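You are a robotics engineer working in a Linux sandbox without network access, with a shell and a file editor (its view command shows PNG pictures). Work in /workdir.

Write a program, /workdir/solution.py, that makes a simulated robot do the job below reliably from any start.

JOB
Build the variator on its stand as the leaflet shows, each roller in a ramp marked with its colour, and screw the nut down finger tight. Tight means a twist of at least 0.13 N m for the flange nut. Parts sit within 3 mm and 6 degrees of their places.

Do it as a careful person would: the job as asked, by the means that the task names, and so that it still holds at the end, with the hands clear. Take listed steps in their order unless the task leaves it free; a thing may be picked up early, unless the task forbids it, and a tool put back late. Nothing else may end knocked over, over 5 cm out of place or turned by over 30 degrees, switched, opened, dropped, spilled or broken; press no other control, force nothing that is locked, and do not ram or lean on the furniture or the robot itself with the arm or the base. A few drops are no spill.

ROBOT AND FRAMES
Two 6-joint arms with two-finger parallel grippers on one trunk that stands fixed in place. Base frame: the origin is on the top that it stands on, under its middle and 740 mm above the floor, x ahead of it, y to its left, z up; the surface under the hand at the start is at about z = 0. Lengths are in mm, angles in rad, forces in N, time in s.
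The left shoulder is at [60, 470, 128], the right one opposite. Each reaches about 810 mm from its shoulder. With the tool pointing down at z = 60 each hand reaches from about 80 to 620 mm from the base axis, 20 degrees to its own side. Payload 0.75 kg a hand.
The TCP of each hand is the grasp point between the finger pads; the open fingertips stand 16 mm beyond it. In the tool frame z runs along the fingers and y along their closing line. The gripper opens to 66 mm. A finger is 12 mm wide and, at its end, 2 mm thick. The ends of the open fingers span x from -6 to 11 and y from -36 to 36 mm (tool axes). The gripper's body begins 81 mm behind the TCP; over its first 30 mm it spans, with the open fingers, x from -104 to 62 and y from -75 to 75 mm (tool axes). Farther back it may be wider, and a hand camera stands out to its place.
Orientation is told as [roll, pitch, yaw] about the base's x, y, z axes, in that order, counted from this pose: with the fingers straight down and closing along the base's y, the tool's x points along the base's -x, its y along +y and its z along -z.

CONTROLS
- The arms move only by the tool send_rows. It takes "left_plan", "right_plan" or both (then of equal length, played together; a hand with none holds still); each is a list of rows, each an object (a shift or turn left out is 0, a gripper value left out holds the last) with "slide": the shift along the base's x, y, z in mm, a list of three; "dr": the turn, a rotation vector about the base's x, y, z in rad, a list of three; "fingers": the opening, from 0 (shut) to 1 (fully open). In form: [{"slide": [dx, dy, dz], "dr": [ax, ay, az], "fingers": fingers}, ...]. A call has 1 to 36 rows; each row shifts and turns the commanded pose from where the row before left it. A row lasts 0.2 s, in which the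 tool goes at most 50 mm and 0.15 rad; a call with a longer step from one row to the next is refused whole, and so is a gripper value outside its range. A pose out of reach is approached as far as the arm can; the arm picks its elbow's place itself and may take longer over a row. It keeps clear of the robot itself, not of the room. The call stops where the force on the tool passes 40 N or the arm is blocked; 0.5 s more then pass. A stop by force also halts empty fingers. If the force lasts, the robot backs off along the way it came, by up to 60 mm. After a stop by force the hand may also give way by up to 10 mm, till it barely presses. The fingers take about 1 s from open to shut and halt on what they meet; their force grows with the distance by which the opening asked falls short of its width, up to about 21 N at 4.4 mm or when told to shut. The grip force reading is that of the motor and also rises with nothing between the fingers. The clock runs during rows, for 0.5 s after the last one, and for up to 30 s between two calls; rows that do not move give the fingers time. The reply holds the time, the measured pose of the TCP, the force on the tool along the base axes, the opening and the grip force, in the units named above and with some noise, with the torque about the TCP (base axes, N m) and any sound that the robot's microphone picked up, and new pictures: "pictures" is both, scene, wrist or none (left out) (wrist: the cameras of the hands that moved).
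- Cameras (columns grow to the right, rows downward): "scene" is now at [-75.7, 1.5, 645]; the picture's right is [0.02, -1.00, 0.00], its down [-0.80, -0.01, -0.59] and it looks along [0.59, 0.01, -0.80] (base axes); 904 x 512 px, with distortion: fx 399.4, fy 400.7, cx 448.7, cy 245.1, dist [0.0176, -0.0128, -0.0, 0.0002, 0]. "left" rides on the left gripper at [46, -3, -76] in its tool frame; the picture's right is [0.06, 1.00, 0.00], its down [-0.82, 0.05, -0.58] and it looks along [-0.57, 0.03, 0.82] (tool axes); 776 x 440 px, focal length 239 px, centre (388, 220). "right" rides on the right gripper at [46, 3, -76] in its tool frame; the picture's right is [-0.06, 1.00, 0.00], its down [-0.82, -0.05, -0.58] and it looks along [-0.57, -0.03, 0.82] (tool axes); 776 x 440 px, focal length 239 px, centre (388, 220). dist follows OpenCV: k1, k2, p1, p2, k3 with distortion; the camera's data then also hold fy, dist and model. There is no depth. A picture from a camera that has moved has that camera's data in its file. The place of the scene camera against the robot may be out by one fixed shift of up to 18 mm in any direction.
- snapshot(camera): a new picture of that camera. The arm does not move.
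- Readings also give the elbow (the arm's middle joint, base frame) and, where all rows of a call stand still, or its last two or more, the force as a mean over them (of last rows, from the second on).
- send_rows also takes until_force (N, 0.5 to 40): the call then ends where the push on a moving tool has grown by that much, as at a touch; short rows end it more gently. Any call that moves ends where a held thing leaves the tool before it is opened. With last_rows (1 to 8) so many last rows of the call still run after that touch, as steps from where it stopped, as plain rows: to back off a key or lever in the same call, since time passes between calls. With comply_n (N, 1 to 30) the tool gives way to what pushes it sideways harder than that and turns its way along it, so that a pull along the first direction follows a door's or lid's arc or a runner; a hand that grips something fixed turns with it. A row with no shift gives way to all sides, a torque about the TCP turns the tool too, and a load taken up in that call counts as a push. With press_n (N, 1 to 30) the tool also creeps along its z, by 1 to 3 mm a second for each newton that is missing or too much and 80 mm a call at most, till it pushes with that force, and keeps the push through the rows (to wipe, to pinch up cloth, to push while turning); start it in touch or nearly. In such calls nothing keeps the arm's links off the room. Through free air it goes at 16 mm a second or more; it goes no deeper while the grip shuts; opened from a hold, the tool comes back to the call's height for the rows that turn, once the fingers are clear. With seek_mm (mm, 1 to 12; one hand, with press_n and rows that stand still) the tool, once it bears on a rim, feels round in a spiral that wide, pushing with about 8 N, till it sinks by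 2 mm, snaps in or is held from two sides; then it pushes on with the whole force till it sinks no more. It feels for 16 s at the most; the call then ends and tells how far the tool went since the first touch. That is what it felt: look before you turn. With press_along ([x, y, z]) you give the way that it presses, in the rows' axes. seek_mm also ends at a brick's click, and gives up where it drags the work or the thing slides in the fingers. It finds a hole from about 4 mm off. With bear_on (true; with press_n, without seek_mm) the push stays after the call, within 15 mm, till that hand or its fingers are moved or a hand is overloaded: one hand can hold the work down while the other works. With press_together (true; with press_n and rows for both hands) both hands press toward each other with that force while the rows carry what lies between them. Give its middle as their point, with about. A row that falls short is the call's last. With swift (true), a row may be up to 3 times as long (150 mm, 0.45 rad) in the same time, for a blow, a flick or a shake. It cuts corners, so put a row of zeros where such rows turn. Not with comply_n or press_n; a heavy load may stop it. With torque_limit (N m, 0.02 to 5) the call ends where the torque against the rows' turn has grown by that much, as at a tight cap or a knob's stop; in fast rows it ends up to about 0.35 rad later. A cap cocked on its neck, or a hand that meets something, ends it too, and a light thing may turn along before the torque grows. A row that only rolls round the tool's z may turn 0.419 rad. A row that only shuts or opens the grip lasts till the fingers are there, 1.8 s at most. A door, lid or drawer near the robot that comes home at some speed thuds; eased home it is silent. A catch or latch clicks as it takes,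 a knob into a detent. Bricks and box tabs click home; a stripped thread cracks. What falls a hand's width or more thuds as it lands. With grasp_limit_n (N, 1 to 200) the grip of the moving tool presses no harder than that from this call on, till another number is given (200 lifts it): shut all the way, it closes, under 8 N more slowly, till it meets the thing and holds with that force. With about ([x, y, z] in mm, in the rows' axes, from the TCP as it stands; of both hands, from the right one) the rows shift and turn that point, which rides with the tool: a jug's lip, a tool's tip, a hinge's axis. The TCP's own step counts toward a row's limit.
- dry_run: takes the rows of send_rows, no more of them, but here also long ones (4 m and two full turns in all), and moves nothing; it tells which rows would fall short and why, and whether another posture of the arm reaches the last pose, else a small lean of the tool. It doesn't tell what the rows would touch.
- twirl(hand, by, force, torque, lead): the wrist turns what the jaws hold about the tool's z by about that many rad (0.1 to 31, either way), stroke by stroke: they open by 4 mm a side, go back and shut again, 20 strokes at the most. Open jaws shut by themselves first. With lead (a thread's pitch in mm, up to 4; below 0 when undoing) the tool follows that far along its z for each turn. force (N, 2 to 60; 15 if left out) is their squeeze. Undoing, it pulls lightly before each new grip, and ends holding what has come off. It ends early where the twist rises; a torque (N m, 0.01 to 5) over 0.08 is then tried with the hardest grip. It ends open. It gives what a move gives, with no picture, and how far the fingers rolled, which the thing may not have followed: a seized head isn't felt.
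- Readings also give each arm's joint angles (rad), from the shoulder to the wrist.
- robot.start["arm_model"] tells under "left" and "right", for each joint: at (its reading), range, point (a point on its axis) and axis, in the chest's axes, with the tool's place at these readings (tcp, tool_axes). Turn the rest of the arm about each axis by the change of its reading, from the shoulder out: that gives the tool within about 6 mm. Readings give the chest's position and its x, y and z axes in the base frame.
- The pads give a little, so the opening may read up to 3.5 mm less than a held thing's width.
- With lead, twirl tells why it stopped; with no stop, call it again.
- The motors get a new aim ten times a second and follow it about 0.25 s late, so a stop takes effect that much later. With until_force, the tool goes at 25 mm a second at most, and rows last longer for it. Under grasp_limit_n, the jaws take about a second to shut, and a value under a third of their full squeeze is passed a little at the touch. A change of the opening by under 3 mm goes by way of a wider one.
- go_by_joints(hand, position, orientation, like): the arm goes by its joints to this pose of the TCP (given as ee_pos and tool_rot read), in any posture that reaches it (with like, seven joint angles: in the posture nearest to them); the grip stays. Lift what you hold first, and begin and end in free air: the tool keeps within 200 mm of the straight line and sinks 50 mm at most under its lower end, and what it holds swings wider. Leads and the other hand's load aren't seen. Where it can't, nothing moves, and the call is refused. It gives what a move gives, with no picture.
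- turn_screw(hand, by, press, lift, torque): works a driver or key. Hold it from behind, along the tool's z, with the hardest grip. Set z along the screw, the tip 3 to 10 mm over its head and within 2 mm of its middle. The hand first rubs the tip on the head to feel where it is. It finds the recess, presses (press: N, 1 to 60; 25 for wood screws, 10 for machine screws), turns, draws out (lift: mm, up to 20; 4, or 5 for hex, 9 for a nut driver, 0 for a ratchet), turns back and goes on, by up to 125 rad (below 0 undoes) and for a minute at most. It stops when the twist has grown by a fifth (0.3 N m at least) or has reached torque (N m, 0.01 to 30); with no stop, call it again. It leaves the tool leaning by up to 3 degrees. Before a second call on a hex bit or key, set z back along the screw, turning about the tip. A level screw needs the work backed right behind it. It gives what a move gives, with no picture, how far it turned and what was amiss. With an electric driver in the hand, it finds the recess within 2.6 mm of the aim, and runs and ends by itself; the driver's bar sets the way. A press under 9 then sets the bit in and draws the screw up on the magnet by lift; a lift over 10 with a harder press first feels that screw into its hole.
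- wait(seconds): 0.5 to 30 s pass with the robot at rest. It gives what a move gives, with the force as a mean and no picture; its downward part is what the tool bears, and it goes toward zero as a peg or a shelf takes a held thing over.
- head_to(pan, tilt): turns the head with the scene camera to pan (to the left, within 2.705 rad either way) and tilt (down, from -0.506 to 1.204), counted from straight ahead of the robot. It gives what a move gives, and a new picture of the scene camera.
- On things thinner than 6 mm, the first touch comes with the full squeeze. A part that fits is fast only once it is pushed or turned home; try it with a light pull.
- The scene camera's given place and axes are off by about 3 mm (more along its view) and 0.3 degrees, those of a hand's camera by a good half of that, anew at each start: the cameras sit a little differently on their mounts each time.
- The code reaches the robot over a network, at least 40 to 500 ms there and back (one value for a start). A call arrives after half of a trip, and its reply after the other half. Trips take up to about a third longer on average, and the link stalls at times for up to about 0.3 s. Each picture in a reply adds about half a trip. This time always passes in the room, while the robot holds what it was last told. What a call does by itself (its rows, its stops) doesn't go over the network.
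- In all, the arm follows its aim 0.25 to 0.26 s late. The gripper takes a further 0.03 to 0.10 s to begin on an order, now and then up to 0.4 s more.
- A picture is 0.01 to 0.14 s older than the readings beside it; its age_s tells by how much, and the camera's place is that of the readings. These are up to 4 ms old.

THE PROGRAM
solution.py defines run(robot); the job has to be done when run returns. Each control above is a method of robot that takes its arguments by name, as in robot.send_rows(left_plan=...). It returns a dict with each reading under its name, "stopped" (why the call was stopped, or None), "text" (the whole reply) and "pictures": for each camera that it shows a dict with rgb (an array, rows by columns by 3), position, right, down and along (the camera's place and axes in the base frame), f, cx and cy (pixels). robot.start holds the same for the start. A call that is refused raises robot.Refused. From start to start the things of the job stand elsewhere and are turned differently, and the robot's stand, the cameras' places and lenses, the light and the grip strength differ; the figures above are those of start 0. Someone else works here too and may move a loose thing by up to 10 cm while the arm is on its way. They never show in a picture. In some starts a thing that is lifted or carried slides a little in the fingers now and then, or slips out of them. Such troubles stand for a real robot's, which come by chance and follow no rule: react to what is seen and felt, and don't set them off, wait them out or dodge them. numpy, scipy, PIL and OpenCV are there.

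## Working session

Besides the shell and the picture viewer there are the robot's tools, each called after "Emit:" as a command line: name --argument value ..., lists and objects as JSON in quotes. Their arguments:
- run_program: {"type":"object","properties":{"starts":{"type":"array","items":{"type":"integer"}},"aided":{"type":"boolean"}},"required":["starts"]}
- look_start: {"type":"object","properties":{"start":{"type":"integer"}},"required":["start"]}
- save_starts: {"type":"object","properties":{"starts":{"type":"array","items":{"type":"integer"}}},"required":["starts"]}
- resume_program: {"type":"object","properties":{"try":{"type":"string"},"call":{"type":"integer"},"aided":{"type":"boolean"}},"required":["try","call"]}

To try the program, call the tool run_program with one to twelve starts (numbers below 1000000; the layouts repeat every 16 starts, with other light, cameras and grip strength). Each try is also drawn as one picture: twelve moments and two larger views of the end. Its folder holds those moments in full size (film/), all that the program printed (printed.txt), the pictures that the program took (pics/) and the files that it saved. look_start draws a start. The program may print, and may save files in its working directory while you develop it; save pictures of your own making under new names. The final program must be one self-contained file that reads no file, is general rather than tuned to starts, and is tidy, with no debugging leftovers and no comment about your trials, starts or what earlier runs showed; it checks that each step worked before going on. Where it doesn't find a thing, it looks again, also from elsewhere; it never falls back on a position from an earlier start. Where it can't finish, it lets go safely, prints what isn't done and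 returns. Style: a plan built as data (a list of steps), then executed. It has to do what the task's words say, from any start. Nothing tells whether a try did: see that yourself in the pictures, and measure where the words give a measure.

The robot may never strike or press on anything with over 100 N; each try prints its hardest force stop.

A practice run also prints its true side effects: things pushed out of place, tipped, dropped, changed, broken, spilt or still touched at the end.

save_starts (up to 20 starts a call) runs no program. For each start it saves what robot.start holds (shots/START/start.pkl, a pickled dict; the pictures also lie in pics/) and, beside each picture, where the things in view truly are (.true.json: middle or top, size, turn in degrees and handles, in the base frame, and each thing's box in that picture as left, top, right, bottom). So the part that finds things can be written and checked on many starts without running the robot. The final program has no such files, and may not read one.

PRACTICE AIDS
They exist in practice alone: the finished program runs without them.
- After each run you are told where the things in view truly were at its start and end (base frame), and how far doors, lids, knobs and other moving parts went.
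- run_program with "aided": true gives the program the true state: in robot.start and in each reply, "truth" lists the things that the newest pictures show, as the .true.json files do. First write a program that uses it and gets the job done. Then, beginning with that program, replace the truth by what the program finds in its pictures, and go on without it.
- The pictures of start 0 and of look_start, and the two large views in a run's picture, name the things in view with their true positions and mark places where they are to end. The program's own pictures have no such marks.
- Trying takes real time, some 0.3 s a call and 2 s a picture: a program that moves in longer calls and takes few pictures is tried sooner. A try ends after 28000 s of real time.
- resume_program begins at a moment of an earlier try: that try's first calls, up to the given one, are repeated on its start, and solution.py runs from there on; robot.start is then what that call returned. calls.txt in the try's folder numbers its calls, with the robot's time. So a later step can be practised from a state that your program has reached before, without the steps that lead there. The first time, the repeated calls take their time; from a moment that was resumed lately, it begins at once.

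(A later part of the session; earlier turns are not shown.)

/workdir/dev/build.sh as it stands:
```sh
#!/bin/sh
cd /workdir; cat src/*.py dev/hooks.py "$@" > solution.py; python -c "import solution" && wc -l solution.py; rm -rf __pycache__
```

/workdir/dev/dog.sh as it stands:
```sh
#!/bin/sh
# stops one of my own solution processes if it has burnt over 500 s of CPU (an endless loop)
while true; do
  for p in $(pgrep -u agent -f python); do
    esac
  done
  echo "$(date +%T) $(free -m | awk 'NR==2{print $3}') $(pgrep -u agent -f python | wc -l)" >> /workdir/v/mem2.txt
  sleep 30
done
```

```bash
cd /workdir; cat src/3_shapes.py src/4_arm.py
```

```text
# ---------------------------------------------------------------- the things, as edge models
# Each takes the eye's place in the thing's own frame, whose origin is the middle of its foot.

BOARD = np.array([130.0, 330.0, 10.0])             # half depth, half width, top
LEAFLET_RISE = unit(np.array([0.5, 0.0, 1.0]))
BASE = np.array([50.0, 65.0, 13.4])                # the same of the stand's base
SHAFT_TOP = 78.0
CORE = 6.5                                         # the radius of a roller's brass core
WALL_TOP = 17.1                                    # of the ramps' walls, over the pulley's foot


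def board(eye):
    sides = []
    for normal, half, span in ((X, 130, 330), (-X, 130, 330), (Y, 330, 130), (-Y, 330, 130)):
        middle, across = half * normal + BOARD[2] * Z, span * np.cross(Z, normal)
        sides.append(line(middle - across, middle + across, normal, -BLUE, span // 6, 0.02))
    return join(sides)


def leaflet(eye):
    sides = [line(s * 210 * Y, s * 210 * Y + 200 * LEAFLET_RISE, s * Y, LIGHT, 15) for s in (-1, 1)]
    return join(sides + [line(-210 * Y, 210 * Y, -X, LIGHT, 40, 0.03)])


def stand_base(eye):
    sides = []
    for normal, half, span in ((X, 50, 65), (-X, 50, 65), (Y, 65, 50), (-Y, 65, 50)):
        middle = half * normal + (1.1 if eye @ normal > half else 13.4) * Z
        across = span * np.cross(Z, normal)
        sides.append(line(middle - across, middle + across, normal, BLUE, 24, 0.05))
    return join(sides)


def shaft_end(eye):
    return join([flanks(5.95, 67, 75, eye, ANY, 5), near_side(ring(5.4, 76.7, ANY, 24), eye, False)])


def bare_stand(eye):
    low = join([stand_base(eye), ring(21.3, 22.6, -BLUE, 40), ring(13.1, 22.6, LIGHT, 24, -1)])
    return join([unhidden(low, eye, 8.5, 13, 78), flanks(7.3, 33, 61, eye, ANY, 10), shaft_end(eye)])


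def sleeved_stand(eye):
    low = unhidden(join([stand_base(eye), ring(21.3, 22.6, -BLUE, 40)]), eye, 13, 13, 55)
    return join([unhidden(low, eye, 8.5, 13, 78), shaft_end(eye)])


def sleeve(eye):
    steep = abs(eye[2] - 19) > norm(eye[:2])
    parts = [flanks(12, 2, 36, eye, ANY, 6 if steep else 16)]
    for end, side in ((0, -1), (38, 1)):
        facing = side * (eye[2] - end) > 0
        if facing or not steep:
            parts.append(near_side(ring(12, end - 1.1 * side, LIGHT if steep else ANY, 32), eye))
        if facing:
            parts += [ring(10.6, end, ANY, 32), ring(7.35, end - 1.2 * side, LIGHT if steep else ANY, 24, -1)]
    return join(parts)


def pulley_sixth(tone):
    """One ramp, along x: the edges on the rim, and those down in the dish."""
    rim = [ring(radius, 27, step, count, outward, span)
           for radius, outward in ((54.55, 1), (52.2, -1))
           for step, count, span in ((tone, 4, (-6.3, 6.3)), (ANY, 6, (10, 50)))]
    dish = [line([x, -5.85, z], [x, 5.85, z], out, tone, 4, 0.15) for x, z, out in ((39.05, 9.5, -X), (49.85, 12.1, X))]
    for side in (-1, 1):
        end = toward(side * 7.9 * DEG)
        rim.append(line(52.2 * end + 27 * Z, 54.55 * end + 27 * Z, side * Y, tone, 2, 0.35))
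        dish.append(line([39.05, side * 5.85, 9.5], [49.85, side * 5.85, 12.1], side * Y, tone, 4, 0.15))
        dish += [line([22, side * y, WALL_TOP], [48, side * y, WALL_TOP], out * side * Y, LIGHT, 5)
                 for y, out in ((8.85, -1), (10.55, 1))]
    return join(rim), join(dish)


PULLEY_RIM, PULLEY_DISH = (join([turned(pulley_sixth((RED, GREEN)[k % 2])[level], k * 60 * DEG) for k in range(6)])
                           for level in (0, 1))


def pulley_rim(eye):
    return join([PULLEY_RIM, unhidden(ring(57, 2.95, ANY, 48), eye, 55.3, 4, 27)])


def pulley(eye):
    dish = unhidden(PULLEY_DISH, eye, 16.5, 11, 28)
    at_rim = dish.points + (27 - dish.points[:, 2:]) / (eye[2] - dish.points[:, 2:]) * (eye - dish.points)
    return join([pulley_rim(eye), keep(dish, np.linalg.norm(at_rim[:, :2], axis=1) < 51.5),
                 ring(15.9, 28, LIGHT, 24), ring(13.8, 28, BRASS, 24)])


def roller(tone):
    def shape(eye):
        parts = [flanks(8.65, 0, 13.3, eye, tone, 8)]
        for end, side in ((0, -1), (13.3, 1)):
            averted = side * (eye[2] - end) < 0
            rim = near_side(ring(8.65, end, tone, 28), eye, averted)
            parts.append(rim._replace(out=rim.out * 0.01 + side * Z) if averted else rim)
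            if side * (eye[2] - end) > 0.15 * norm(eye[:2]):
                parts.append(near_side(ring(CORE, end, tone, 24, -1), eye))
        return join(parts)
    return shape


def plate(eye):
    parts = [ring(7.57, 20.5, LIGHT, 24, -1), near_side(ring(13.77, 20.5, LIGHT, 32), eye)]
    for angle in np.array([30, 150, 270]) * DEG:
        local = turn(-angle * Z) @ eye
        slide = [ring(50.6, 1, BRASS, 20, 1, (12, 108)), line([42.9, -2.8, 7.25], [42.9, 2.8, 7.25], X, ANY, 2, 0.3)]
        if local[0] > 39.2:
            slide.append(line([39.2, -6.9, 7.25], [39.2, 6.9, 7.25], -X, -BRASS, 6))
        for side in (-1, 1):
            y, slot = side * 6.9, side * 2.8
            flank = ([39.2, y, 7.25], [47.3, y, 7.25]) if side * local[1] < 6.9 else ([39.2, y, 5.1], [49.3, y, 1.5])
            slide += [line(*flank, side * Y, -BRASS, 5),
                      line([42.9, slot, 7.25], [50.35, slot, 7.25], -side * Y, ANY, 3, 0.25),
                      line([50.35, slot, 7.25], [50.35, y, 7.25], X, ANY, 2, 0.3)]
        parts.append(turned(join(slide), angle))
    return join(parts)


def covered_pulley(eye):
    """The ramp plate, with the pulley's rim under it."""
    down = (PULLEY.seat - PLATE.seat) * Z
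    rim = pulley_rim(eye - down)
    return join([plate(eye), rim._replace(points=rim.points + down)])


def nut(eye):
    flats = [turned(line([8.5, -4.9, 11.6], [8.5, 4.9, 11.6], X, ANY, 5, 0.2), k * 60 * DEG) for k in range(6)]
    return join(flats + [ring(5.5, 11.6, LIGHT, 20, -1), unhidden(ring(12, 1.6, ANY, 32), eye, 9.9, 3, 11.6)])


def fingertips(width):
    def shape(eye):
        parts = []
        for side in (-1, 1):
            tip, heel, back, edge = FINGER * [1, side, 1] + side * width / 2 * Y
            parts += [line(tip, heel, -side * Y, DARK, 8, 0.2),
                      line(heel, heel + 0.6 * (back - heel), -side * Y, DARK, 16, 0.07),
                      line(tip, tip + 0.55 * (edge - tip), X + Z, DARK, 16)]
        return join(parts)
    return shape


# ---------------------------------------------------------------- the parts

# A way of lying on the bench: the tilt, the height of the middle, and the headings and spins that
# look different, all angles in degrees.
Rest = namedtuple("Rest", "tilt lift headings spins")

# body: the radius, top and bore of the cylinders that enclose it. width: between the fingers, across its axis.
# grip: the height on its axis at which it is held, pad: that point's x in the tool frame, and depth:
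# how far the fingertips go beyond it. seat: the height of its foot on the stand, and entries: how far
# above the seat it meets something that it has to slip over. proof: the share of its edges that has
# to be found before a thing is taken for it.
class Kind(namedtuple("Kind", "name shape body width grip pad depth seat entries proof rests")):
    @property
    def radius(self):
        return max(radius for radius, _, _ in self.body)

    @property
    def height(self):
        return max(top for _, top, _ in self.body)


SLEEVE = Kind("sleeve", sleeve, [(12, 38, 0)], 24, 28, 3.4, 6, 16.5, [61.5], 0.62,
              [Rest(0, 19, [0], [0]), Rest(90, 12, range(0, 180, 12), [0])])
PULLEY = Kind("pulley", pulley, [(57, WALL_TOP, 0), (57, 27, 51), (16, 28, 0)], 31.8, 24, 3.4, 4.5, 24.2, [54], 0.42,
              [Rest(0, 14, [0], range(0, 120, 8))])
PLATE = Kind("ramp plate", plate, [(51, 7.3, 0), (14, 20.5, 0)], 27.5, 17.4, 3.4, 3.5, 43.6, [28.5, 11], 0.42,
             [Rest(0, 10.2, [0], range(0, 120, 8))])
NUT = Kind("flange nut", nut, [(12, 3, 0), (9.8, 11.6, 0)], 17, 7.6, 1.0, 2.4, 65.4, [5.3], 0.62,
           [Rest(0, 5.8, [0], [0, 20, 40]), Rest(35, 8, range(0, 360, 30), [0, 30])])
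ROLLERS = RED_ROLLER, GREEN_ROLLER = [
    Kind(name, roller(tone), [(8.65, 13.3, 0)], 17.3, 6.65, 3.4, 1.5, None, [7], 0.52,
         [Rest(90, 8.65, range(0, 180, 15), [0]), Rest(0, 6.65, [0], [0])])
    for name, tone in (("red roller", RED), ("green roller", GREEN))]

ANY_WAY = [8, 8, 8, 0.2, 0.2, 0.2]                             # the slack for a part that lies askew


def middle_of(kind, pose):
    return pose.points(kind.height / 2 * Z)


def stands(pose):
    return abs(pose.axis[2]) > 0.6


def end_for_end(kind, pose):
    return pose @ Pose(kind.height * Z, turn(np.pi * X))


def slack_of(kind, pose, shift):
    """How far a fit may stray from this pose: a small part that lies flat is taken to stay so."""
    askew = abs(wrap(pose.tilt, np.pi / 2)) > 0.2
    lean = 0.2 if askew else 0.1 if kind.radius > 20 else 0.03
    return [shift, shift, 3, lean, lean, 0.2]


def best_fit(view, shape, poses, radius, slack, allowed=None):
    """Scans these poses over the allowed level shifts up to the radius, and fits the likeliest ones."""
    pixel = norm(poses[0].p - view.camera.p) / view.focal[0]
    step = max(1.3 * pixel, radius / 26)
    shifts = disc(radius, step)
    if allowed:
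        shifts = shifts[allowed(shifts)]
    if len(shifts) == 0:
        return Fit(poses[0], 0.0, 0)
    scores = scan(view, shape, poses, shifts, 0.8 * step / pixel)
    reach = int(2 + 2 * step / pixel)
    fits = []
    for _ in range(3):
        i, j = np.unravel_index(scores.argmax(), scores.shape)
        fits.append(fit_shape(view, shape, poses[i].shifted(shifts[j]), slack, (reach, reach, 3, 2, 2)))
        scores[i, np.linalg.norm(shifts - shifts[j], axis=1) < 3 * step] = 0
    return max(fits, key=share_of)


def weighed(view, kind, fit):
    """A fit counts for less where much of the part is hidden, and a nut's for nothing if it is seen edge on."""
    edge_on = kind is NUT and unit(view.camera.p - fit.pose.p) @ fit.pose.axis < 0.35
    return fit._replace(share=0.0 if edge_on else fit.share * min(fit.count / 32, 1))


def search(view, kind, rests, spot, radius, floors, bears=None):
    """The best fit of a part that lies in one of these ways near the line of sight to this spot.
    bears tells at which points one of the floors is to be reckoned with."""
    fits = []
    for rest, floor in product(rests, floors):
        middle = view.along_sight(spot, floor + rest.lift)
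        turns = [turn(a * DEG * Z) @ turn(rest.tilt * DEG * Y) @ turn(b * DEG * Z)
                 for a in rest.headings for b in rest.spins]
        poses = [Pose(middle - R[:, 2] * kind.height / 2, R) for R in turns]
        allowed = bears and (lambda shifts: bears(floor, middle + shifts))
        fit = best_fit(view, kind.shape, poses, radius, slack_of(kind, poses[0], 8), allowed)
        fits.append(weighed(view, kind, fit))
    return max(fits, key=share_of)


def search_askew(view, kind, spot, heights):
    """The best fit of a part that has fallen near this spot, and may lean on something in any way."""
    large = kind.radius > 20
    tilts = range(0, 50, 14) if large else range(0, 50 if kind is NUT else 90, 22)
    spins = kind.rests[0].spins[::3] if large else [0, 30] if kind is NUT else [0]
    rests = [Rest(tilt, 0, np.linspace(0, 360, 1 + int(16 * np.sin(tilt * DEG)), endpoint=False), spins)
             for tilt in tilts]
    patches = [(spot, 95)] if large else [(spot + shift, 42) for shift in disc(50, 50)]
    best = max((search(view, kind, rests, aim, radius, heights) for aim, radius in patches), key=share_of)
    poses = [best.pose @ upright(np.zeros(3), a * DEG) for a in kind.rests[0].spins]
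    return max(best, weighed(view, kind, best_fit(view, kind.shape, poses, 6, ANY_WAY)), key=share_of)


# ---------------------------------------------------------------- the arms

FULL_OPENING = 66.0
REACH = 580.0                                                  # shoulder to wrist, elbow still bent
SHOULDER = np.eye(6)[1]
PLAY = np.array([2.0, 8.0, 6.5, 1.3, 3.5, 1.8]) * 1e-3         # friction holds the joints back by this
PLAY_PER_MM, SAG_PER_MM = 22e-6, 55e-6                         # the shoulder's, for each mm of lever

# What a hand holds: the kind of part, its pose in the tool frame, and the opening that it takes.
Hold = namedtuple("Hold", "kind pose width")


class Arm:
    """One arm. Its poses are true ones: the readings corrected by what its camera has measured."""

    def __init__(self, cell, side):
        start = cell.robot.start
        model = start["arm_model"][side]
        chest = Pose(np.array(start["chest position"]), np.array(start["chest axes"]).T)
        self.cell, self.side = cell, side
        self.used = [i for i, axis in enumerate(model["axis"]) if any(axis)]
        self.rest = np.array(model["at"])[self.used]
        self.limits = np.array(model["range"])[self.used]
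        self.pivots = chest.points(np.array(model["point"])[self.used])
        self.axes = unit(np.array(model["axis"])[self.used] @ chest.R.T)
        self.tool = chest @ Pose(np.array(model["tcp"]), turn(turn_vector(np.array(model["tool_axes"]).T)))
        self.shoulder = self.pivots[1]
        self.hand_length = norm(self.tool.p - self.pivots[4])
        self.errors = np.zeros(15)
        self.sightings = []
        self.sense = np.zeros(6)                                # the way each joint last went
        self.offset = self.usual = np.zeros(6)                  # what the orders lacked lately, and on average
        self.hold = None
        self.read(start)
        self.order = self.q.copy()
        tool = self.chain(self.q)[0]
        if norm(turn_vector(tool.R @ TOOL_DOWN)) < 0.1:         # it was told to point straight down
            self.order = self.solve(Pose(tool.p, TOOL_DOWN), self.q)
        self.mount = tool.inverse() @ camera_of(start["pictures"][side])

    # -- kinematics

    def chain(self, q):
        """The tool's pose at these joint angles, and its Jacobian."""
        link, axes, pivots = Pose(np.zeros(3), np.eye(3)), [], []
        turns = turn(self.axes * (q - self.rest)[:, None])
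        for axis, pivot, R in zip(self.axes, self.pivots, turns):
            axes.append(link.R @ axis)
            pivots.append(link.points(pivot))
            link = link @ Pose(pivot - R @ pivot, R)
        tool = link @ self.tool
        return tool, np.r_[np.cross(axes, tool.p - np.array(pivots)).T, np.array(axes).T]

    def solve(self, pose, q):
        """The joint angles near q that give this pose, or None."""
        for _ in range(40):
            tool, jacobian = self.chain(q)
            miss = np.r_[pose.p - tool.p, turn_vector(pose.R @ tool.R.T)]
            step = np.linalg.lstsq(jacobian, miss, rcond=1e-7)[0]
            q = q + step * min(1.0, 0.3 / max(abs(step).max(), 1e-12))
            if abs(step).max() < 1e-6:
                return q
        return None

    def true_pose(self, q, errors=None):
        """errors: six joint offsets, the base's shift, and the tool's shift and turn."""
        e = self.errors if errors is None else errors
        return (self.chain(q + e[:6])[0] @ Pose(e[9:12], turn(e[12:]))).shifted(e[6:9])

    def joints_for(self, pose, seed=None):
        """The readings at which the tool truly has this pose; None if it is out of reach."""
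        e = self.errors
        plain = pose.shifted(-e[6:9]) @ Pose(e[9:12], turn(e[12:])).inverse()
        wrist = plain.p - self.hand_length * plain.axis - self.shoulder
        if norm(wrist) > REACH + 14:
            return None
        if seed is None:
            bearing = heading(wrist) * self.axes[0, 2]
            roll = wrap(heading(wrist) - heading(plain.R[:, 1]) + np.pi / 2) * (self.axes[5] @ self.tool.axis)
            seed = np.array([bearing, 0.2, 1.3, 0.0, 1.5, roll])
        q = self.solve(plain, seed + e[:6])
        if q is None:
            return None
        q = q - e[:6]
        inside = np.all((q > self.limits[:, 0] + 0.03) & (q < self.limits[:, 1] - 0.03))
        return q if inside else None

    def stretch(self, pose):
        """How far from the shoulder the wrist is with the tool at this pose."""
        return norm(pose.p - self.errors[6:9] - self.hand_length * pose.axis - self.shoulder)

    def reaches(self, *poses):
        """Whether the arm takes these poses with room to spare in its joints."""
        if not all(220 < self.stretch(pose) < REACH for pose in poses):
            return False
        low, high = self.limits.T
        return all(q is not None and q[4] > 0.35 and np.all((q > low + 0.1) & (q < high - 0.1))
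                   for q in map(self.joints_for, poses))

    def within_reach(self, pose):
        """The pose, drawn in toward the shoulder as far as need be."""
        for by in range(0, 200, 5):
            drawn = pose.shifted(-by * toward(self.bearing(pose.p)))
            if self.stretch(drawn) <= REACH:
                return drawn
        raise Failed(f"the {self.side} hand cannot reach {pose.p.round()}")

    def bearing(self, point):
        return heading(point - self.shoulder)

    def read(self, reply):
        angles = Rotation.from_euler("xyz", reply[self.side + "_tool_rot"])
        told = Pose(np.array(reply[self.side + "_ee_pos"], float), angles.as_matrix() @ TOOL_DOWN)
        rough = np.array(reply[self.side + "_joint angles"])[self.used]
        exact = self.solve(told, rough)
        self.q = exact if exact is not None and abs(exact - rough).max() < 0.02 else rough
        self.width = reply[self.side + "_width"]
        self.twist = abs(np.dot(reply[self.side + "_wrist_torque"], told.axis))
        self.picture = reply["pictures"].get(self.side) if reply.get("pictures") else None

    @property
    def pose(self):
        return self.true_pose(self.q)

    def calibrate(self, camera):
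        """Learns the arm's errors from one more true pose of its camera."""
        self.sightings.append((self.q.copy(), camera))
        spread = np.r_[np.array([1, 0.5, 0.7, 3, 3, 4]) * DEG, [12, 12, 3], [1, 1, 1], np.full(3, 0.2 * DEG)]

        def misses(errors):
            found = [(self.true_pose(q, errors), seen @ self.mount.inverse()) for q, seen in self.sightings]
            return np.concatenate([errors / spread] + [
                np.r_[(a.p - b.p) / 0.4, turn_vector(a.R @ b.R.T) / (0.12 * DEG)] for a, b in found])

        self.errors = least_squares(misses, self.errors, x_scale=spread).x

    # -- moving

    def track(self, goals, pace):
        """Joint angles along straight lines through the goals, a row apart."""
        track = [self.q]
        for goal in goals:
            first, begin = track[-1], self.true_pose(track[-1])
            last = self.joints_for(goal)
            if last is None:
                raise Failed(f"the {self.side} hand cannot reach {goal.p.round()}")
            turning = max(norm(turn_vector(goal.R @ begin.R.T)), abs(last - first)[3:].max())
            rows = int(np.ceil(max(norm(goal.p - begin.p) / pace, turning / 0.12, 1)))
            for t in np.arange(1, rows) / rows:
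                between = first + t * (last - first)
                wanted = Pose(begin.p + t * (goal.p - begin.p), self.true_pose(between).R)
                straight = self.joints_for(wanted, between)
                track.append(between if straight is None else straight)
            track.append(last)
        return np.array(track)

    def play_rows(self, rows, order, look=False, **limits):
        """Plays rows that lead to this joint order, and tells why they were stopped, if they were."""
        self.order = order
        for first in range(0, len(rows), 36):
            pictures = "wrist" if look and first + 36 >= len(rows) else "none"
            reply = self.cell.call("send_rows", pictures=pictures, **{self.side + "_plan": rows[first:first + 36]}, **limits)
            stopped = reply["stopped"] or ("out of reach" if "out of reach" in reply["text"] else None)
            if stopped:
                self.order = self.resting_order()
                break
        if self.hold and self.width < self.hold.width - 5:
            lost, self.hold = self.hold, None
            self.cell.astray = middle_of(lost.kind, self.pose @ lost.pose)
            raise Failed(f"the {lost.kind.name} slipped out of the {self.side} hand")
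        return stopped

    def send(self, orders, opening=None, look=False):
        """Plays these joint orders as rows."""
        rows, poses = [], [self.chain(q)[0] for q in [self.order] + list(orders)]
        for a, b in zip(poses, poses[1:]):
            slide, dr = b.p - a.p, turn_vector(b.R @ a.R.T)
            parts = int(max(norm(slide) / 49, norm(dr) / 0.147)) + 1
            rows += [{"slide": (slide / parts).tolist(), "dr": (dr / parts).tolist()} for _ in range(parts)]
        if opening is not None:
            rows[0]["fingers"] = opening / FULL_OPENING
        stopped = self.play_rows(rows, orders[-1], look)
        if stopped:
            raise Failed(f"the {self.side} hand was stopped: {stopped}")

    def roll(self, by, step, look=False, **limits):
        """Turns the last joint alone, and tells whether a limit stopped it."""
        count = max(int(np.ceil(abs(by) / step)), 1)
        row = {"dr": (self.chain(self.order)[0].axis * by / count).tolist()}
        self.sense[5] = np.sign(by)
        return bool(self.play_rows([row] * count, self.order + by * np.eye(6)[5], look, **limits))

    def order_for(self, q):
        """The order that brings the joints to q against the arm's weight and their friction."""
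        lever = norm(flat(self.chain(q)[0].p - self.shoulder)) * SHOULDER
        return q + self.offset - SAG_PER_MM * lever + self.sense * (PLAY + PLAY_PER_MM * lever)

    def resting_order(self):
        """The order that holds the arm where it is, pushing no way; a stop leaves it with this one."""
        self.sense, self.offset = np.zeros(6), self.usual
        return self.order_for(self.q)

    def move(self, *goals, pace=35.0, opening=None, look=False, free=True):
        """Goes through these poses. Where a free move, which touches nothing, falls short, the
        orders that follow make up for it."""
        track = self.track(goals, pace)
        steps = np.diff(track, axis=0) * (np.ptp(track, axis=0) > 6e-4)
        orders = []
        for q, step in zip(track, np.r_[steps[:1], steps]):
            self.sense = np.where(step == 0, self.sense, np.sign(step))
            orders.append(self.order_for(q))
        overstretched = self.stretch(self.pose) > REACH + 10
        self.send(orders[overstretched:] + orders[-1:], opening, look)
        if free:
            self.offset = self.offset + 0.7 * np.clip(track[-1] - self.q, -0.02, 0.02)
            self.usual = self.usual + 0.15 * (self.offset - self.usual)

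    def settle(self, goal, within=0.6):
        """Goes to a pose and corrects until the readings agree with it."""
        for _ in range(6):
            miss = goal.p - self.pose.p
            if norm(miss * [1, 1, 0.5]) < within and norm(turn_vector(goal.R @ self.pose.R.T)) < within * DEG:
                break
            self.move(goal, pace=12.0)

    def relax(self, down=0.0):
        """Stops pushing against whatever the hand touches, but for aiming this far down."""
        sinking = np.linalg.solve(self.chain(self.q)[1], np.r_[-down * Z, np.zeros(3)])
        self.send([self.resting_order() + sinking])

    def set_fingers(self, opening):
        self.hold = None
        self.play_rows([{"fingers": opening / FULL_OPENING}], self.order)

    def close_on(self, width, spare):
        """Shuts the fingers and tells whether they met a thing of this width; if not they open again."""
        self.set_fingers(0)
        if abs(self.width - width + 0.7) < 2.5:
            return True
        self.set_fingers(width + spare)
        return False

    def look(self, tool=None):
        """The hand camera's view, in the frame in which the tool has this pose."""
        if self.picture is None:
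            self.picture = self.cell.robot.snapshot(camera=self.side)["pictures"][self.side]
        tool = tool or self.pose
        view = View(self.picture, tool @ self.mount)
        view.hide_fingers(tool, self.width)
        return view
```

```bash
cd /workdir; cat src/5_bench.py src/6_grips.py; cat dev/hooks.py; cat dev/sum.sh
```

```text
# ---------------------------------------------------------------- the bench, from the scene camera

# An upright cylinder that the hands keep away from.
Post = namedtuple("Post", "p radius top bore", defaults=[0])
MAST_RADIUS = 35.0
ROBOT_POSTS = [Post(np.zeros(3), 66, 40)] + [
    Post(np.array([60.0, y, 0]), radius, top) for y in (-470, 470) for radius, top in ((128, 30), (85, 170))]
RAIL_TOP = 13.5                                                # the rollers lie between low rails
SAME_SPOT = 22.0
CELL = 2.0                                                     # the side of a cell of the chart


def grid(xs, ys, step):
    """A level grid of points at the height of the board's top."""
    return np.stack(np.meshgrid(np.arange(*xs, step), np.arange(*ys, step), [BOARD[2]], indexing="ij"), -1)[:, :, 0]


def blurred(image, mm):
    return cv2.GaussianBlur(image.astype(np.float32), (0, 0), mm / CELL)


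def stand_out(chart):
    """How far each cell's colour departs from its surroundings; long straight edges don't count."""
    changes = []
    for size in ((41, 1, 1), (1, 41, 1)):
        plain = median_filter(chart, size=size)
        changes.append(np.linalg.norm(chart - plain, axis=2) / (plain.mean(2) + 10))
    return np.minimum(*changes)


class Bench:
    """Where the board, the stand and the leaflet are, and where the parts seem to lie."""

    def __init__(self, picture):
        view, area = View(picture), grid((50, 600), (-540, 400), CELL)
        size = tuple(int(2 * half / CELL) for half in BOARD[1::-1])
        wood = cv2.boxFilter(view.warmth(area), -1, size, borderType=cv2.BORDER_CONSTANT)
        middle = flat(area[np.unravel_index(wood.argmax(), wood.shape)])

        poses = [upright(middle + dz * Z, a * DEG) for a in range(-12, 13, 2) for dz in (-12, 0, 12)]
        top = best_fit(view, board, poses, 40, [30, 30, 30, 1e-3, 1e-3, 0.1])
        self.board = upright(flat(top.pose.p), top.pose.yaw)
        self.camera_error = top.pose.p[2] * Z
        view = self.view_of(picture)

        self.area = self.board.points(grid((-290, 260), (-480, 450), CELL))
        self.rails, self.spots, self.parts, self.laid = [], {}, [], []
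        self.built = [(22, 23, 0), (10, SHAFT_TOP, 0)]           # the cylinders that rise from the stand
        self.stand = self.find_stand(view)
        if top.share < 0.4 or self.stand is None:
            raise Failed("the board with the stand is not in view")

        behind = self.board.points((BOARD[0] + 50) * X)
        poses = [upright(behind + y * Y, a * DEG) for a in range(-12, 13, 3) for y in (-100, 0, 100)]
        sheet = best_fit(view, leaflet, poses, 70, [30, 30, 1, 0.01, 0.05, 0.1])
        self.leaflet = sheet.pose if sheet.share > 0.3 else self.board @ upright((BOARD[0] + 15) * X)

    def view_of(self, picture):
        return View(picture, camera_of(picture).shifted(-self.camera_error))

    def find_stand(self, view):
        """The stand's pose, by its blue base, or None."""
        def shape(eye):
            part = stand_base(eye)
            for radius, top, _ in self.built:
                part = unhidden(part, eye, radius, BASE[2], top)
            return part

        warmth = blurred(view.warmth(self.area), 25) + (self.off_board(self.area) > 60)
        bluest = self.area[np.unravel_index(warmth.argmin(), warmth.shape)]
        poses = [upright(bluest, self.board.yaw + a * DEG) for a in range(-90, 90, 10)]
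        base = best_fit(view, shape, poses, 50, [20, 20, 0.1, 1e-3, 1e-3, 0.1])
        return upright(flat(base.pose.p) + BOARD[2] * Z, base.pose.yaw) if base.share > 0.4 else None

    @property
    def fixtures(self):
        return ROBOT_POSTS + self.rails + [Post(self.stand.p, r, BOARD[2] + top, bore) for r, top, bore in self.built]

    # -- heights

    def off_board(self, points):
        """How far these points lie beyond the board's edge; below 0 on it."""
        return np.max(abs(self.board.inverse().points(points)[..., :2]) - BOARD[:2], -1)

    def off_base(self, points):
        return np.max(abs(self.stand.inverse().points(points)[..., :2]) - BASE[:2], -1)

    def floor(self, points, margin=0.0):
        return BOARD[2] * (self.off_board(points) < margin) + BASE[2] * (self.off_base(points) < margin)

    def bears(self, height, points):
        """Whether a thing with its middle over these points may lie at this height."""
        return (self.floor(points, -7) <= height) & (height <= self.floor(points, 7))

    def ground(self, points, margin, but=None):
        """The height of what stands under these points, or within the margin of them, leaving out
        the part at the spot `but`."""
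        height = self.floor(points, margin)
        sheet = self.leaflet.inverse().points(points)
        slope = (sheet[..., 0] + margin + 5) * LEAFLET_RISE[2] / LEAFLET_RISE[0]
        height = np.maximum(height, np.minimum(slope, 275) * (abs(sheet[..., 1]) < 215 + margin))
        for post in self.fixtures + self.others(but):
            away = np.hypot(points[..., 0] - post.p[0], points[..., 1] - post.p[1])
            height = np.maximum(height, post.top * (away < post.radius + margin) * (away >= post.bore - margin))
        return height

    # -- the loose parts

    def hide_likenesses(self, view):
        """Masks what could be taken for a loose part: the leaflet's pictures and the rollers that are laid."""
        view.hide(self.leaflet.points([s * 215 * Y + t * LEAFLET_RISE for s in (-1, 1) for t in (-3, 300)]))
        for roller in self.laid:
            view.hide(roller.points(cylinder(9.5, 14)))
        return view

    def search(self, view, kind, spot, radius):
        return search(view, kind, kind.rests, spot, radius, [0, BOARD[2], BOARD[2] + BASE[2]], self.bears)

    def others(self, spot):
        return [post for post in self.parts if spot is None or norm(flat(post.p - spot)) > SAME_SPOT]

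    def forget(self, kind, spot):
        self.parts = self.others(spot)
        self.spots[kind.name] = [s for s in self.spots[kind.name] if norm(flat(s - spot)) > SAME_SPOT]

    def note(self, kind, pose):
        spot = middle_of(kind, pose)
        self.forget(kind, spot)
        self.spots[kind.name].insert(0, spot)
        radius = kind.radius if stands(pose) else np.hypot(kind.radius, kind.height / 2)
        self.parts.append(Post(spot, radius, pose.points(cylinder(kind.radius, kind.height))[:, 2].max()))

    def peaks(self, score, least, apart, count):
        """The places where the score is highest."""
        score, found = score.copy(), []
        while len(found) < count and score.max() > least:
            found.append(self.area[np.unravel_index(score.argmax(), score.shape)])
            score[np.linalg.norm(self.area - found[-1], axis=2) < apart] = 0
        return found

    def survey(self, view, loose):
        """Lists for each kind of loose part the spots where one may lie, the likeliest first."""
        self.hide_likenesses(view)
        for post in self.fixtures:
            if post.top > RAIL_TOP:
                view.hide(flat(post.p) + cylinder(post.radius + 2, post.top))
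        self.spots, self.parts = {kind.name: [] for kind in loose}, []
        chart = sample(view.rgb, view.project(self.area))
        self.spot_discs(view, chart, loose)
        self.spot_rollers(view, loose)
        self.spot_steel(view, chart, [kind for kind in (SLEEVE, NUT) if kind in loose])

    def in_sight(self, view, off_base):
        """The cells of the chart that the view shows, at least this far from the stand's base's edge."""
        return view.sees(view.project(self.area)) * (abs(self.off_base(self.area)) >= off_base)

    def spot_discs(self, view, chart, loose):
        """The pulley is the busiest patch of the chart, and the ramp plate the most brassy one."""
        light = chart.sum(2) + 20
        busy = np.hypot(*np.gradient(np.log(light))) * blurred(self.in_sight(view, 4), 3) ** 8
        brass = (2 * chart[..., 1] - chart[..., 0] - chart[..., 2]) / light
        for kind, score in ((PULLEY, blurred(busy, 22)), (PLATE, blurred(brass, 20) - blurred(brass, 60))):
            spots = self.peaks(score * self.in_sight(view, 0), 0, 60, 2) if kind in loose else []
            fits = sorted((self.search(view, kind, spot, 24) for spot in spots), key=lambda fit: -fit.share)
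            self.spots[kind.name] = [middle_of(kind, fit.pose) for fit in fits]
            for fit in fits[:1]:
                self.note(kind, fit.pose)
                view.hide(fit.pose.points(cylinder(kind.radius, kind.height)))

    def spot_rollers(self, view, loose):
        hue = view.hue(self.area)
        hue = blurred(hue - median_filter(hue, size=(1, 23)), 3.5) * self.in_sight(view, 5)
        for kind, sign in zip(ROLLERS, (1, -1)):
            blots = self.peaks(sign * hue, 0.13, 16, 5)
            self.spots[kind.name] = [view.along_sight(blot, self.floor(blot) + kind.radius) for blot in blots]
            for spot in self.spots[kind.name][:loose.count(kind)]:
                self.parts.append(Post(spot, 11, spot[2] + kind.radius))
                view.hide(spot + cylinder(13, 18) - 9 * Z)

    def spot_steel(self, view, chart, kinds):
        """The sleeve and the nut are the strongest blots that are left; their shapes tell which is which."""
        blots = self.peaks(blurred(stand_out(chart) * self.in_sight(view, 0), 6), 0.08, 40, 4)
        ranks = list(range(len(blots)))
        if len(kinds) == 2 and len(blots) > 1:
            first, second = (self.search(view, SLEEVE, blot, 24).share - self.search(view, NUT, blot, 24).share
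                             for blot in blots[:2])
            ranks[:2] = [1, 0] if second > first + 0.1 else [0, 1]
        for kind in kinds:
            spots = [view.along_sight(blots[i], self.floor(blots[i]) + kind.height / 2) for i in ranks]
            self.spots[kind.name] = spots
            self.parts += [Post(spot, kind.radius + 8, self.floor(spot) + kinds[0].height) for spot in spots[:1]]
            ranks[:2] = ranks[:2][::-1]

    def spots_in(self, view, loose, kind):
        """Where this kind of part may lie by a view that shows only some of the bench."""
        glance = copy(self)
        glance.survey(view, loose)
        return glance.spots[kind.name]

    def places(self, kind, near, shoulder):
        """Free and level places for this part, in easy reach from the shoulder, the best first."""
        places = self.board.points(grid((-240, 130), (-340, 340), 8)).reshape(-1, 3)
        reach = np.linalg.norm((places - shoulder)[:, :2], axis=1)
        handy = (reach > 260) & (reach < 565) & (np.linalg.norm(places[:, :2], axis=1) > MAST_RADIUS + 95)
        places, reach = places[handy], reach[handy]
        places[:, 2] = self.floor(places)
        radius = max(kind.radius, 0.6 * kind.height)
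        room = np.zeros(len(places))
        for spare in (4, 12, 25, 40):
            around = np.concatenate([ring(r, 0, ANY, 20).points for r in np.linspace(0, radius + spare, 5)])
            level = np.all(self.ground(places[:, None] + around, 4, near) == places[:, 2:], axis=1)
            room[level] = spare
        cost = np.linalg.norm(places - near, axis=1) + 3 * np.maximum(reach - 480, 0) - 6 * room
        chosen = []
        for place in places[room > 0][np.argsort(cost[room > 0])]:
            if all(norm(place - other) > 30 for other in chosen):
                chosen.append(place)
        return chosen[:40]


# ---------------------------------------------------------------- choosing grips and ways

HAND_BODY = np.array([[x, y, z] for x in np.linspace(-104, 62, 9) for y in np.linspace(-75, 75, 9) for z in (-81, -115)]
                     + [point for z in (-150, -200, -240) for point in ring(55, z, ANY, 12).points])
LEANS = np.array([0, 10, -10, 20, -20, 30, -30, 40, -40, 45, -45, 50]) * DEG
SPARE_OPENING, SCANT_OPENING = 18.0, 9.0                       # beyond the part's width
CRUISING = 60.0                                                # over the tallest loose part


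def hand_points(opening):
    """Points on the hand's skin, in the tool frame."""
    finger = np.array([[x, opening / 2 + y, FINGERTIP[2] - back] for back in (0, 10, 22, 36, 55, 75)
                       for x in np.linspace(-1.2 - 0.38 * back, 8.9 + 0.1 * back, 2 + back // 20)
                       for y in np.linspace(0, 2.5 + 0.45 * back, 2 + back // 30)])
    return np.concatenate([finger, finger * [1, -1, 1], HAND_BODY])


def near_mast(tool, points):
    return np.linalg.norm(tool.points(points)[:, :2], axis=1).min() < MAST_RADIUS


def backed(tool, by):
    return tool.shifted(-by * tool.axis)


def yaw_of(tool):
    return heading(tool.R[:, 1]) - np.pi / 2


def by_its_ends(held):
    """Whether a part with this pose in the tool frame has its axis along the fingers' closing line."""
    return abs(held.axis[1]) > 0.5


def width_of(kind, held):
    return kind.height if by_its_ends(held) else kind.width


def lies_as_fitted(kind, part):
    return not stands(part) if kind in ROLLERS else part.axis[2] > 0.6


def grip_pose(kind, part, closing, lean):
    """The tool's pose for holding a part with the fingers closing along this direction."""
    up = part.axis * np.sign(part.axis[2]) if stands(part) else Z
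    down = unit(closing * (closing @ up) - up)
    R = np.c_[np.cross(closing, down), closing, down] @ turn(-lean * Y)
    as_fitted = abs(closing @ part.axis) > 0.5 if kind in ROLLERS else lies_as_fitted(kind, part)
    depth = kind.depth if as_fitted else min(6.0, kind.grip - 2)
    beyond = (depth - 5 * abs(np.sin(lean))) / np.cos(lean)
    return Pose(part.points(kind.grip * Z) - R @ [kind.pad, 0, FINGERTIP[2] - beyond], R)


class Planner:
    """Chooses poses which the arms reach, and at which the hands touch nothing else."""

    def __init__(self, bench, builder):
        self.bench, self.builder = bench, builder

    def lack(self, tool, points, margin, but=None):
        """How much higher the tool would have to be for these points of it to be clear."""
        world = tool.points(points)
        room = 1 + 0.08 * np.clip(FINGERTIP[2] - points[:, 2], 0, 120)
        return np.max(self.bench.ground(world, margin, but) + room - world[:, 2])

    def allows(self, arm, tool, opening, margin, but):
        """Whether the hand can come in to this pose along its fingers."""
        way = [tool, backed(tool, 20), backed(tool, 40)]
        if arm.stretch(way[-1]) > REACH:
            return False
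        points = hand_points(opening)
        clear = all(self.lack(pose, points, margin, but) < 0 and not near_mast(pose, points) for pose in way)
        return clear and arm.reaches(way[0], way[-1])

    def viewpoint(self, arm, spot, distance, swivel=0.0, least_lean=0.0):
        """A pose from which the fingers point at the spot, or None."""
        points = hand_points(FULL_OPENING)
        for lean in least_lean + np.arange(0, 0.8, 0.15):
            tool = backed(Pose(spot, tool_turn(arm.bearing(spot) + swivel, lean)), distance)
            tool = tool.shifted(max(0, self.lack(tool, points, 12) + 10, CRUISING + 20 - tool.p[2]) * Z)
            if arm.reaches(tool) and not near_mast(tool, points):
                return tool
        return None

    def route(self, arm, goal):
        """Poses that lead to the goal at a height at which the hand and its load clear everything."""
        points = hand_points(arm.width if arm.hold else FULL_OPENING)
        if arm.hold:
            kind = arm.hold.kind
            load = [cylinder(radius, kind.height) for radius in np.arange(kind.radius, 0, -14)]
            points = np.concatenate([points, arm.hold.pose.points(np.concatenate(load))])
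        way = [arm.true_pose(q) for q in arm.track([goal], 12.0)]
        height = max(tool.p[2] + max(self.lack(tool, points, 10) + 7, CRUISING - tool.points(points)[:, 2].min())
                     for tool in way)
        detour = [tool.shifted(50 * unit(flat(tool.p))) for tool in way if near_mast(tool, points)]
        stops = [way[0]] * bool(way[0].p[2] < height - 2) + detour[len(detour) // 2:][:1] + [goal] * bool(goal.p[2] < height - 2)
        return [arm.within_reach(tool.at_height(height)) for tool in stops] + [goal]

    def grips(self, arm, kind, part, leans, margin, endwise=False):
        """The poses in which this arm can take the part, by its ends or else across, the handiest first."""
        if stands(part):
            step = 60 if kind is NUT else 30 if kind.radius > 20 else 15
            closings = [part.R @ toward(a * DEG) for a in range(0, 360, step)]
        else:
            closing = part.axis if endwise else unit(np.cross(Z, part.axis))
            closings = [closing, -closing]
        spot, rated = middle_of(kind, part), []
        spare = SPARE_OPENING if margin > 1 else SCANT_OPENING
        for closing, lean, shallower in product(closings, leans, (0, 2, 4) if kind in ROLLERS else [0]):
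            tool = backed(grip_pose(kind, part, closing, lean), shallower)
            swivel = abs(wrap(yaw_of(tool) - arm.bearing(spot)))
            rated.append((2 * abs(lean) + np.pi - tool.tilt + 0.3 * swivel + shallower, tool))
        for _, tool in sorted(rated, key=lambda pair: pair[0]):
            if self.allows(arm, tool, width_of(kind, tool.inverse() @ part) + spare, margin, spot):
                yield tool

    def fitting_grip(self, kind, part, margins=(8, 1)):
        """A grip of the building hand with which the part can go on the stand, or None."""
        if not lies_as_fitted(kind, part):
            return None
        leans = [0.0] if kind is NUT else LEANS[abs(LEANS) < 0.4]
        return next((tool for margin in margins
                     for tool in self.grips(self.builder, kind, part, leans, margin, kind in ROLLERS)), None)

    def landing(self, arm, kind, held, places, level):
        """A pose in which a part that is held like this can be set down, with its axis level or
        upright, so that the building hand can go on with it; or None."""
        axis = TOOL_DOWN @ held.axis
        R = swing(axis, unit(flat(axis)) if level else Z) @ TOOL_DOWN
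        if R[2, 2] > -0.3:
            return None
        for place in places:
            for swivel in np.array([0, 30, -30, 60, -60, 90, -90, 120, -120, 150, -150]) * DEG:
                turned_to = turn((arm.bearing(place) + swivel) * Z) @ R @ held.R
                part = Pose(place + level * (kind.radius * Z - kind.height / 2 * turned_to[:, 2]), turned_to)
                if not self.allows(arm, part @ held.inverse(), 2 * SPARE_OPENING + 12, 8, None):
                    continue
                if lies_as_fitted(kind, part):
                    if self.fitting_grip(kind, part, [10]):
                        return part
                    break
                if next(self.grips(self.builder, kind, part, LEANS[abs(LEANS) > 0.6], 10), None):
                    return part
        return None

    def transfer(self, arm, kind, part):
        """A way of bringing a part to where, and how, the building hand needs it: the part's pose
        as it is taken, the grip, and the pose in which it is set down."""
        spot = middle_of(kind, part)
        self.bench.forget(kind, spot)
        places = self.bench.places(kind, spot, self.builder.shoulder)
        ways = [part, end_for_end(kind, part)] if kind is SLEEVE and not stands(part) else [part]
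        choices = [(not stands(part), LEANS)]
        if not lies_as_fitted(kind, part):
            choices.insert(0, (stands(part), LEANS[abs(LEANS) > 0.4]))
        manners = [True, False] if kind in ROLLERS and not stands(part) else [False]
        for margin, (level, leans) in product((8, 1), choices):
            for lean, way, endwise in product(leans, ways, manners):
                for tool in islice(self.grips(arm, kind, way, [lean], margin, endwise), 2):
                    landing = self.landing(arm, kind, tool.inverse() @ way, places, level)
                    if landing:
                        return way, tool, landing
        raise Failed(f"no way was found to take the {kind.name} from {spot.round()}")


# ======== development harness (not part of the final program)
import signal, pickle, traceback, glob, os, sys, time, functools
np.set_printoptions(precision=1,suppress=True,linewidth=200)
cv2.setNumThreads(1)
REPLAY=None
class Recorder:
    def __init__(s,robot):
        s.r=robot; s.Refused=getattr(robot,'Refused',KeyError); s.log=[]; s.t=0; s.old=[]; s.truth=[]
        if REPLAY:
            st,log=pickle.load(open(glob.glob('/workdir/runs/'+REPLAY[0]+'*')[0]+'/rec.pkl','rb')); s.st=st; s.start=s.unpack(st); s.old=log[:REPLAY[1]]
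        else: s.start=robot.start; s.st=s.pack(s.start,'start')
    def pack(s,r,tag):
        r=dict(r); out={}
        for k,p in (r.get('pictures') or {}).items():
            f=os.path.abspath(f'rec/{tag}_{k}.png'); os.makedirs('rec',exist_ok=True); cv2.imwrite(f,p['rgb'][...,::-1],[cv2.IMWRITE_PNG_COMPRESSION,1]); out[k]={**p,'rgb':f}
        r['pictures']=out; return r
    def unpack(s,r):
        r=dict(r); r['pictures']={k:{**p,'rgb':cv2.imread(p['rgb'])[...,::-1].copy()} for k,p in r['pictures'].items()}; return r
    def __getattr__(s,name):
        def f(**a):
            n=len(s.log); signal.setitimer(signal.ITIMER_PROF,240)
            if s.t>1800: raise SystemError('too long')
            if n<len(s.old):
                assert s.old[n][0]==name,(n,name,s.old[n][0]); s.log.append(s.old[n]); r=s.unpack(s.old[n][2])
                if n+1==len(s.old): print('---- live')
            else:
                r=getattr(s.r,name)(**a); s.log.append((name,a,s.pack(r,n+1)))
                if n%10==0: s.dump()
            s.t=r.get('t',s.t); s.last=r
            if r.get('truth'): s.truth=r['truth']
            if r.get('stopped'): say('STOPPED',r['stopped'])
            if r.get('sound'): say('SOUND',r['sound'])
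            return r
        return f
    def dump(s): pickle.dump((s.st,s.log),open('rec.pkl','wb'))
REC=None; DEPTH=[0]; FITS=[]
def say(*a): print('%4d %3d'%(REC.t,len(REC.log)),'  '*DEPTH[0],*a,flush=True)
def show(x):
    if isinstance(x,Kind): return x.name
    if isinstance(x,Arm): return x.side
    if isinstance(x,Fit): return 'fit%s sh%.2f n%d'%(show(x.pose),x.share,x.count)
    if isinstance(x,Pose): return '%s<t%.0f y%.0f>'%(x.p,min(x.tilt,np.pi-x.tilt)/DEG,(yaw_of(x) if x.tilt>2 else x.yaw if x.tilt<1.2 else heading(x.axis))/DEG)
    if isinstance(x,View) or callable(x): return ''
    if isinstance(x,(tuple,list)): return '('+' '.join(map(show,x))+')'
    if isinstance(x,float): return '%.2f'%x
    return str(x)
def traced(cls,name,after=None,quiet=False):
    f=getattr(cls,name)
    @functools.wraps(f)
    def g(self,*a,**k):
        if not quiet: say(name,*map(show,a))
        DEPTH[0]+=1
        try: r=f(self,*a,**k)
        except Failed as e: say('FAILED',e); raise
        finally: DEPTH[0]-=1
        if quiet or r is not None or after: say(name,"->",show(r) if r is not None and name!="roll" else "",after(self,*a) if after else '')
        return r
    setattr(cls,name,g); return g
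def watched(name):
    f=globals()[name]
    def g(view,what,*a,**k):
        g0=getattr(watched,'inside',0); watched.inside=g0+1
        try: r=f(view,what,*a,**k)
        finally: watched.inside=g0
        if not g0 and view.rgb.shape[0]==440 and not (callable(what) and 'fingertips' in what.__qualname__ and r.share>.8):
            sh=what.shape if isinstance(what,Kind) else what; nm=what.name if isinstance(what,Kind) else next((k.name for k in ROLLERS if k.shape is sh),sh.__name__)
            pic=next(p['pictures'] for _,_,p in REC.log[::-1] if any(k!='scene' for k in p['pictures'])); pic=next(v for k,v in pic.items() if k!='scene')
            FITS.append((len(REC.log),nm,pic,tuple(view.camera),cv2.imencode('.png',(view.clear*255).astype(np.uint8))[1],tuple(r.pose),r.share))
            g1=a[0][0] if name=='best_fit' else a[1] if name=='search' else a[0]
            say('#%d'%(len(FITS)-1),nm,show(r),'d',r.pose.p-(g1.p if isinstance(g1,Pose) else g1))
        return r
    globals()[name]=g
def truth(name): return [(t['centre'],t.get('yaw'),t.get('tilt')) for t in REC.truth if name in t['name']]
def instrument():
    global PLAN
    for n in('fit_shape','best_fit','search','search_askew'): watched(n)
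    for n in('inspect','inspect_askew','pick','set_down','put_aside','feel_in','line_up'): traced(Builder,n)
    traced(Builder,'survey',lambda s,*a:' '.join(k[:3]+k[-2:]+':'+''.join('%d,%d;'%(p[0],p[1]) for p in v[:4]) for k,v in s.bench.spots.items()))
    traced(Builder,'lower',lambda s,seat,end:'gap %.1f %s'%(s.gap(seat),truth(s.right.hold.kind.name.split()[-1]) if s.right.hold.kind not in ROLLERS else ''))
    traced(Builder,'grip_nut',lambda s:'w %.1f %s'%(s.right.width,truth('nut')),True)
    traced(Planner,'transfer',quiet=True)
    traced(Arm,'calibrate',lambda s,c:'%s %s'%(s.errors[:6]/DEG,s.errors[6:12]),True)
    traced(Arm,'set_fingers',lambda s,o:'%s w %.1f'%(round(o),s.width),True)
    traced(Arm,'roll',lambda s,*a:'q %.2f lag %.3f twist %.2f z %.1f'%(s.q[5],s.order[5]-s.q[5],s.twist,s.pose.p[2]),True)
    traced(Arm,'settle',lambda s,g,*a:'%s'%(g.p-s.pose.p),True)
    new={}
    for st in PLAN:
        for f in(st.action,st.check):
            if f.__name__ not in new: new[f.__name__]=traced(Builder,f.__name__)
    PLAN=[st._replace(action=new[st.action.__name__],check=new[st.check.__name__]) for st in PLAN]
run0=run
def run(robot):
    global REC
    REC=Recorder(robot); out=sys.stdout; sys.stdout=open('out.txt','w'); t0=time.process_time()
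    def hang(*a): raise SystemError('hang')
    signal.signal(signal.SIGPROF,hang); signal.setitimer(signal.ITIMER_PROF,240)
    try: instrument(); run0(REC)
    except Exception: traceback.print_exc(file=sys.stdout)
    signal.setitimer(signal.ITIMER_PROF,0); import resource; print('cpu %.0f mem %d'%(time.process_time()-t0,resource.getrusage(0).ru_maxrss//1000))
    sys.stdout.close(); sys.stdout=out; REC.dump(); pickle.dump(FITS,open('fits.pkl','wb'))
#!/bin/sh
for d in /workdir/runs/$1*; do echo "== ${d##*/} feel_in:$(grep -c 'feel_in \[' $d/out.txt) grips:$(grep -c 'grip_nut ->' $d/out.txt) surveys:$(grep -c 'survey ->' $d/out.txt) $(tail -2 $d/out.txt | tr '\n' ' ' | cut -c1-110)"; grep -E "FAILED|STOPPED|SOUND|Traceback|Error|-> False" $d/out.txt | grep -v "torque grew" | awk '{k=$1 $3; if(k!=p)print; p=k}' | cut -c1-110 | head -${2:-8}; done
```

```bash
cd /workdir; sed -i 's/over 500 s/over 1200 s/; s/-gt 500/-gt 1200/' dev/dog.sh; (setsid nohup sh dev/dog.sh >/dev/null 2>&1 &) ; sh dev/build.sh dev/faults.py; python dev/pl2.py 0 3 2>&1 | tail -5; df -h /workdir | tail -1; free -m
```

```text
1975 solution.py
pulley {1: 46, 0: 18}
red roller {0: 96}
green roller {0: 95, 1: 1}
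ramp plate {0: 60, 1: 4}
flange nut {0: 45, 1: 19}
/dev/vda        252G  6.5G   75G   8% /
               total        used        free      shared  buff/cache   available
Mem:            3984         389        3485          13         353        3595
Swap:              0           0           0
```

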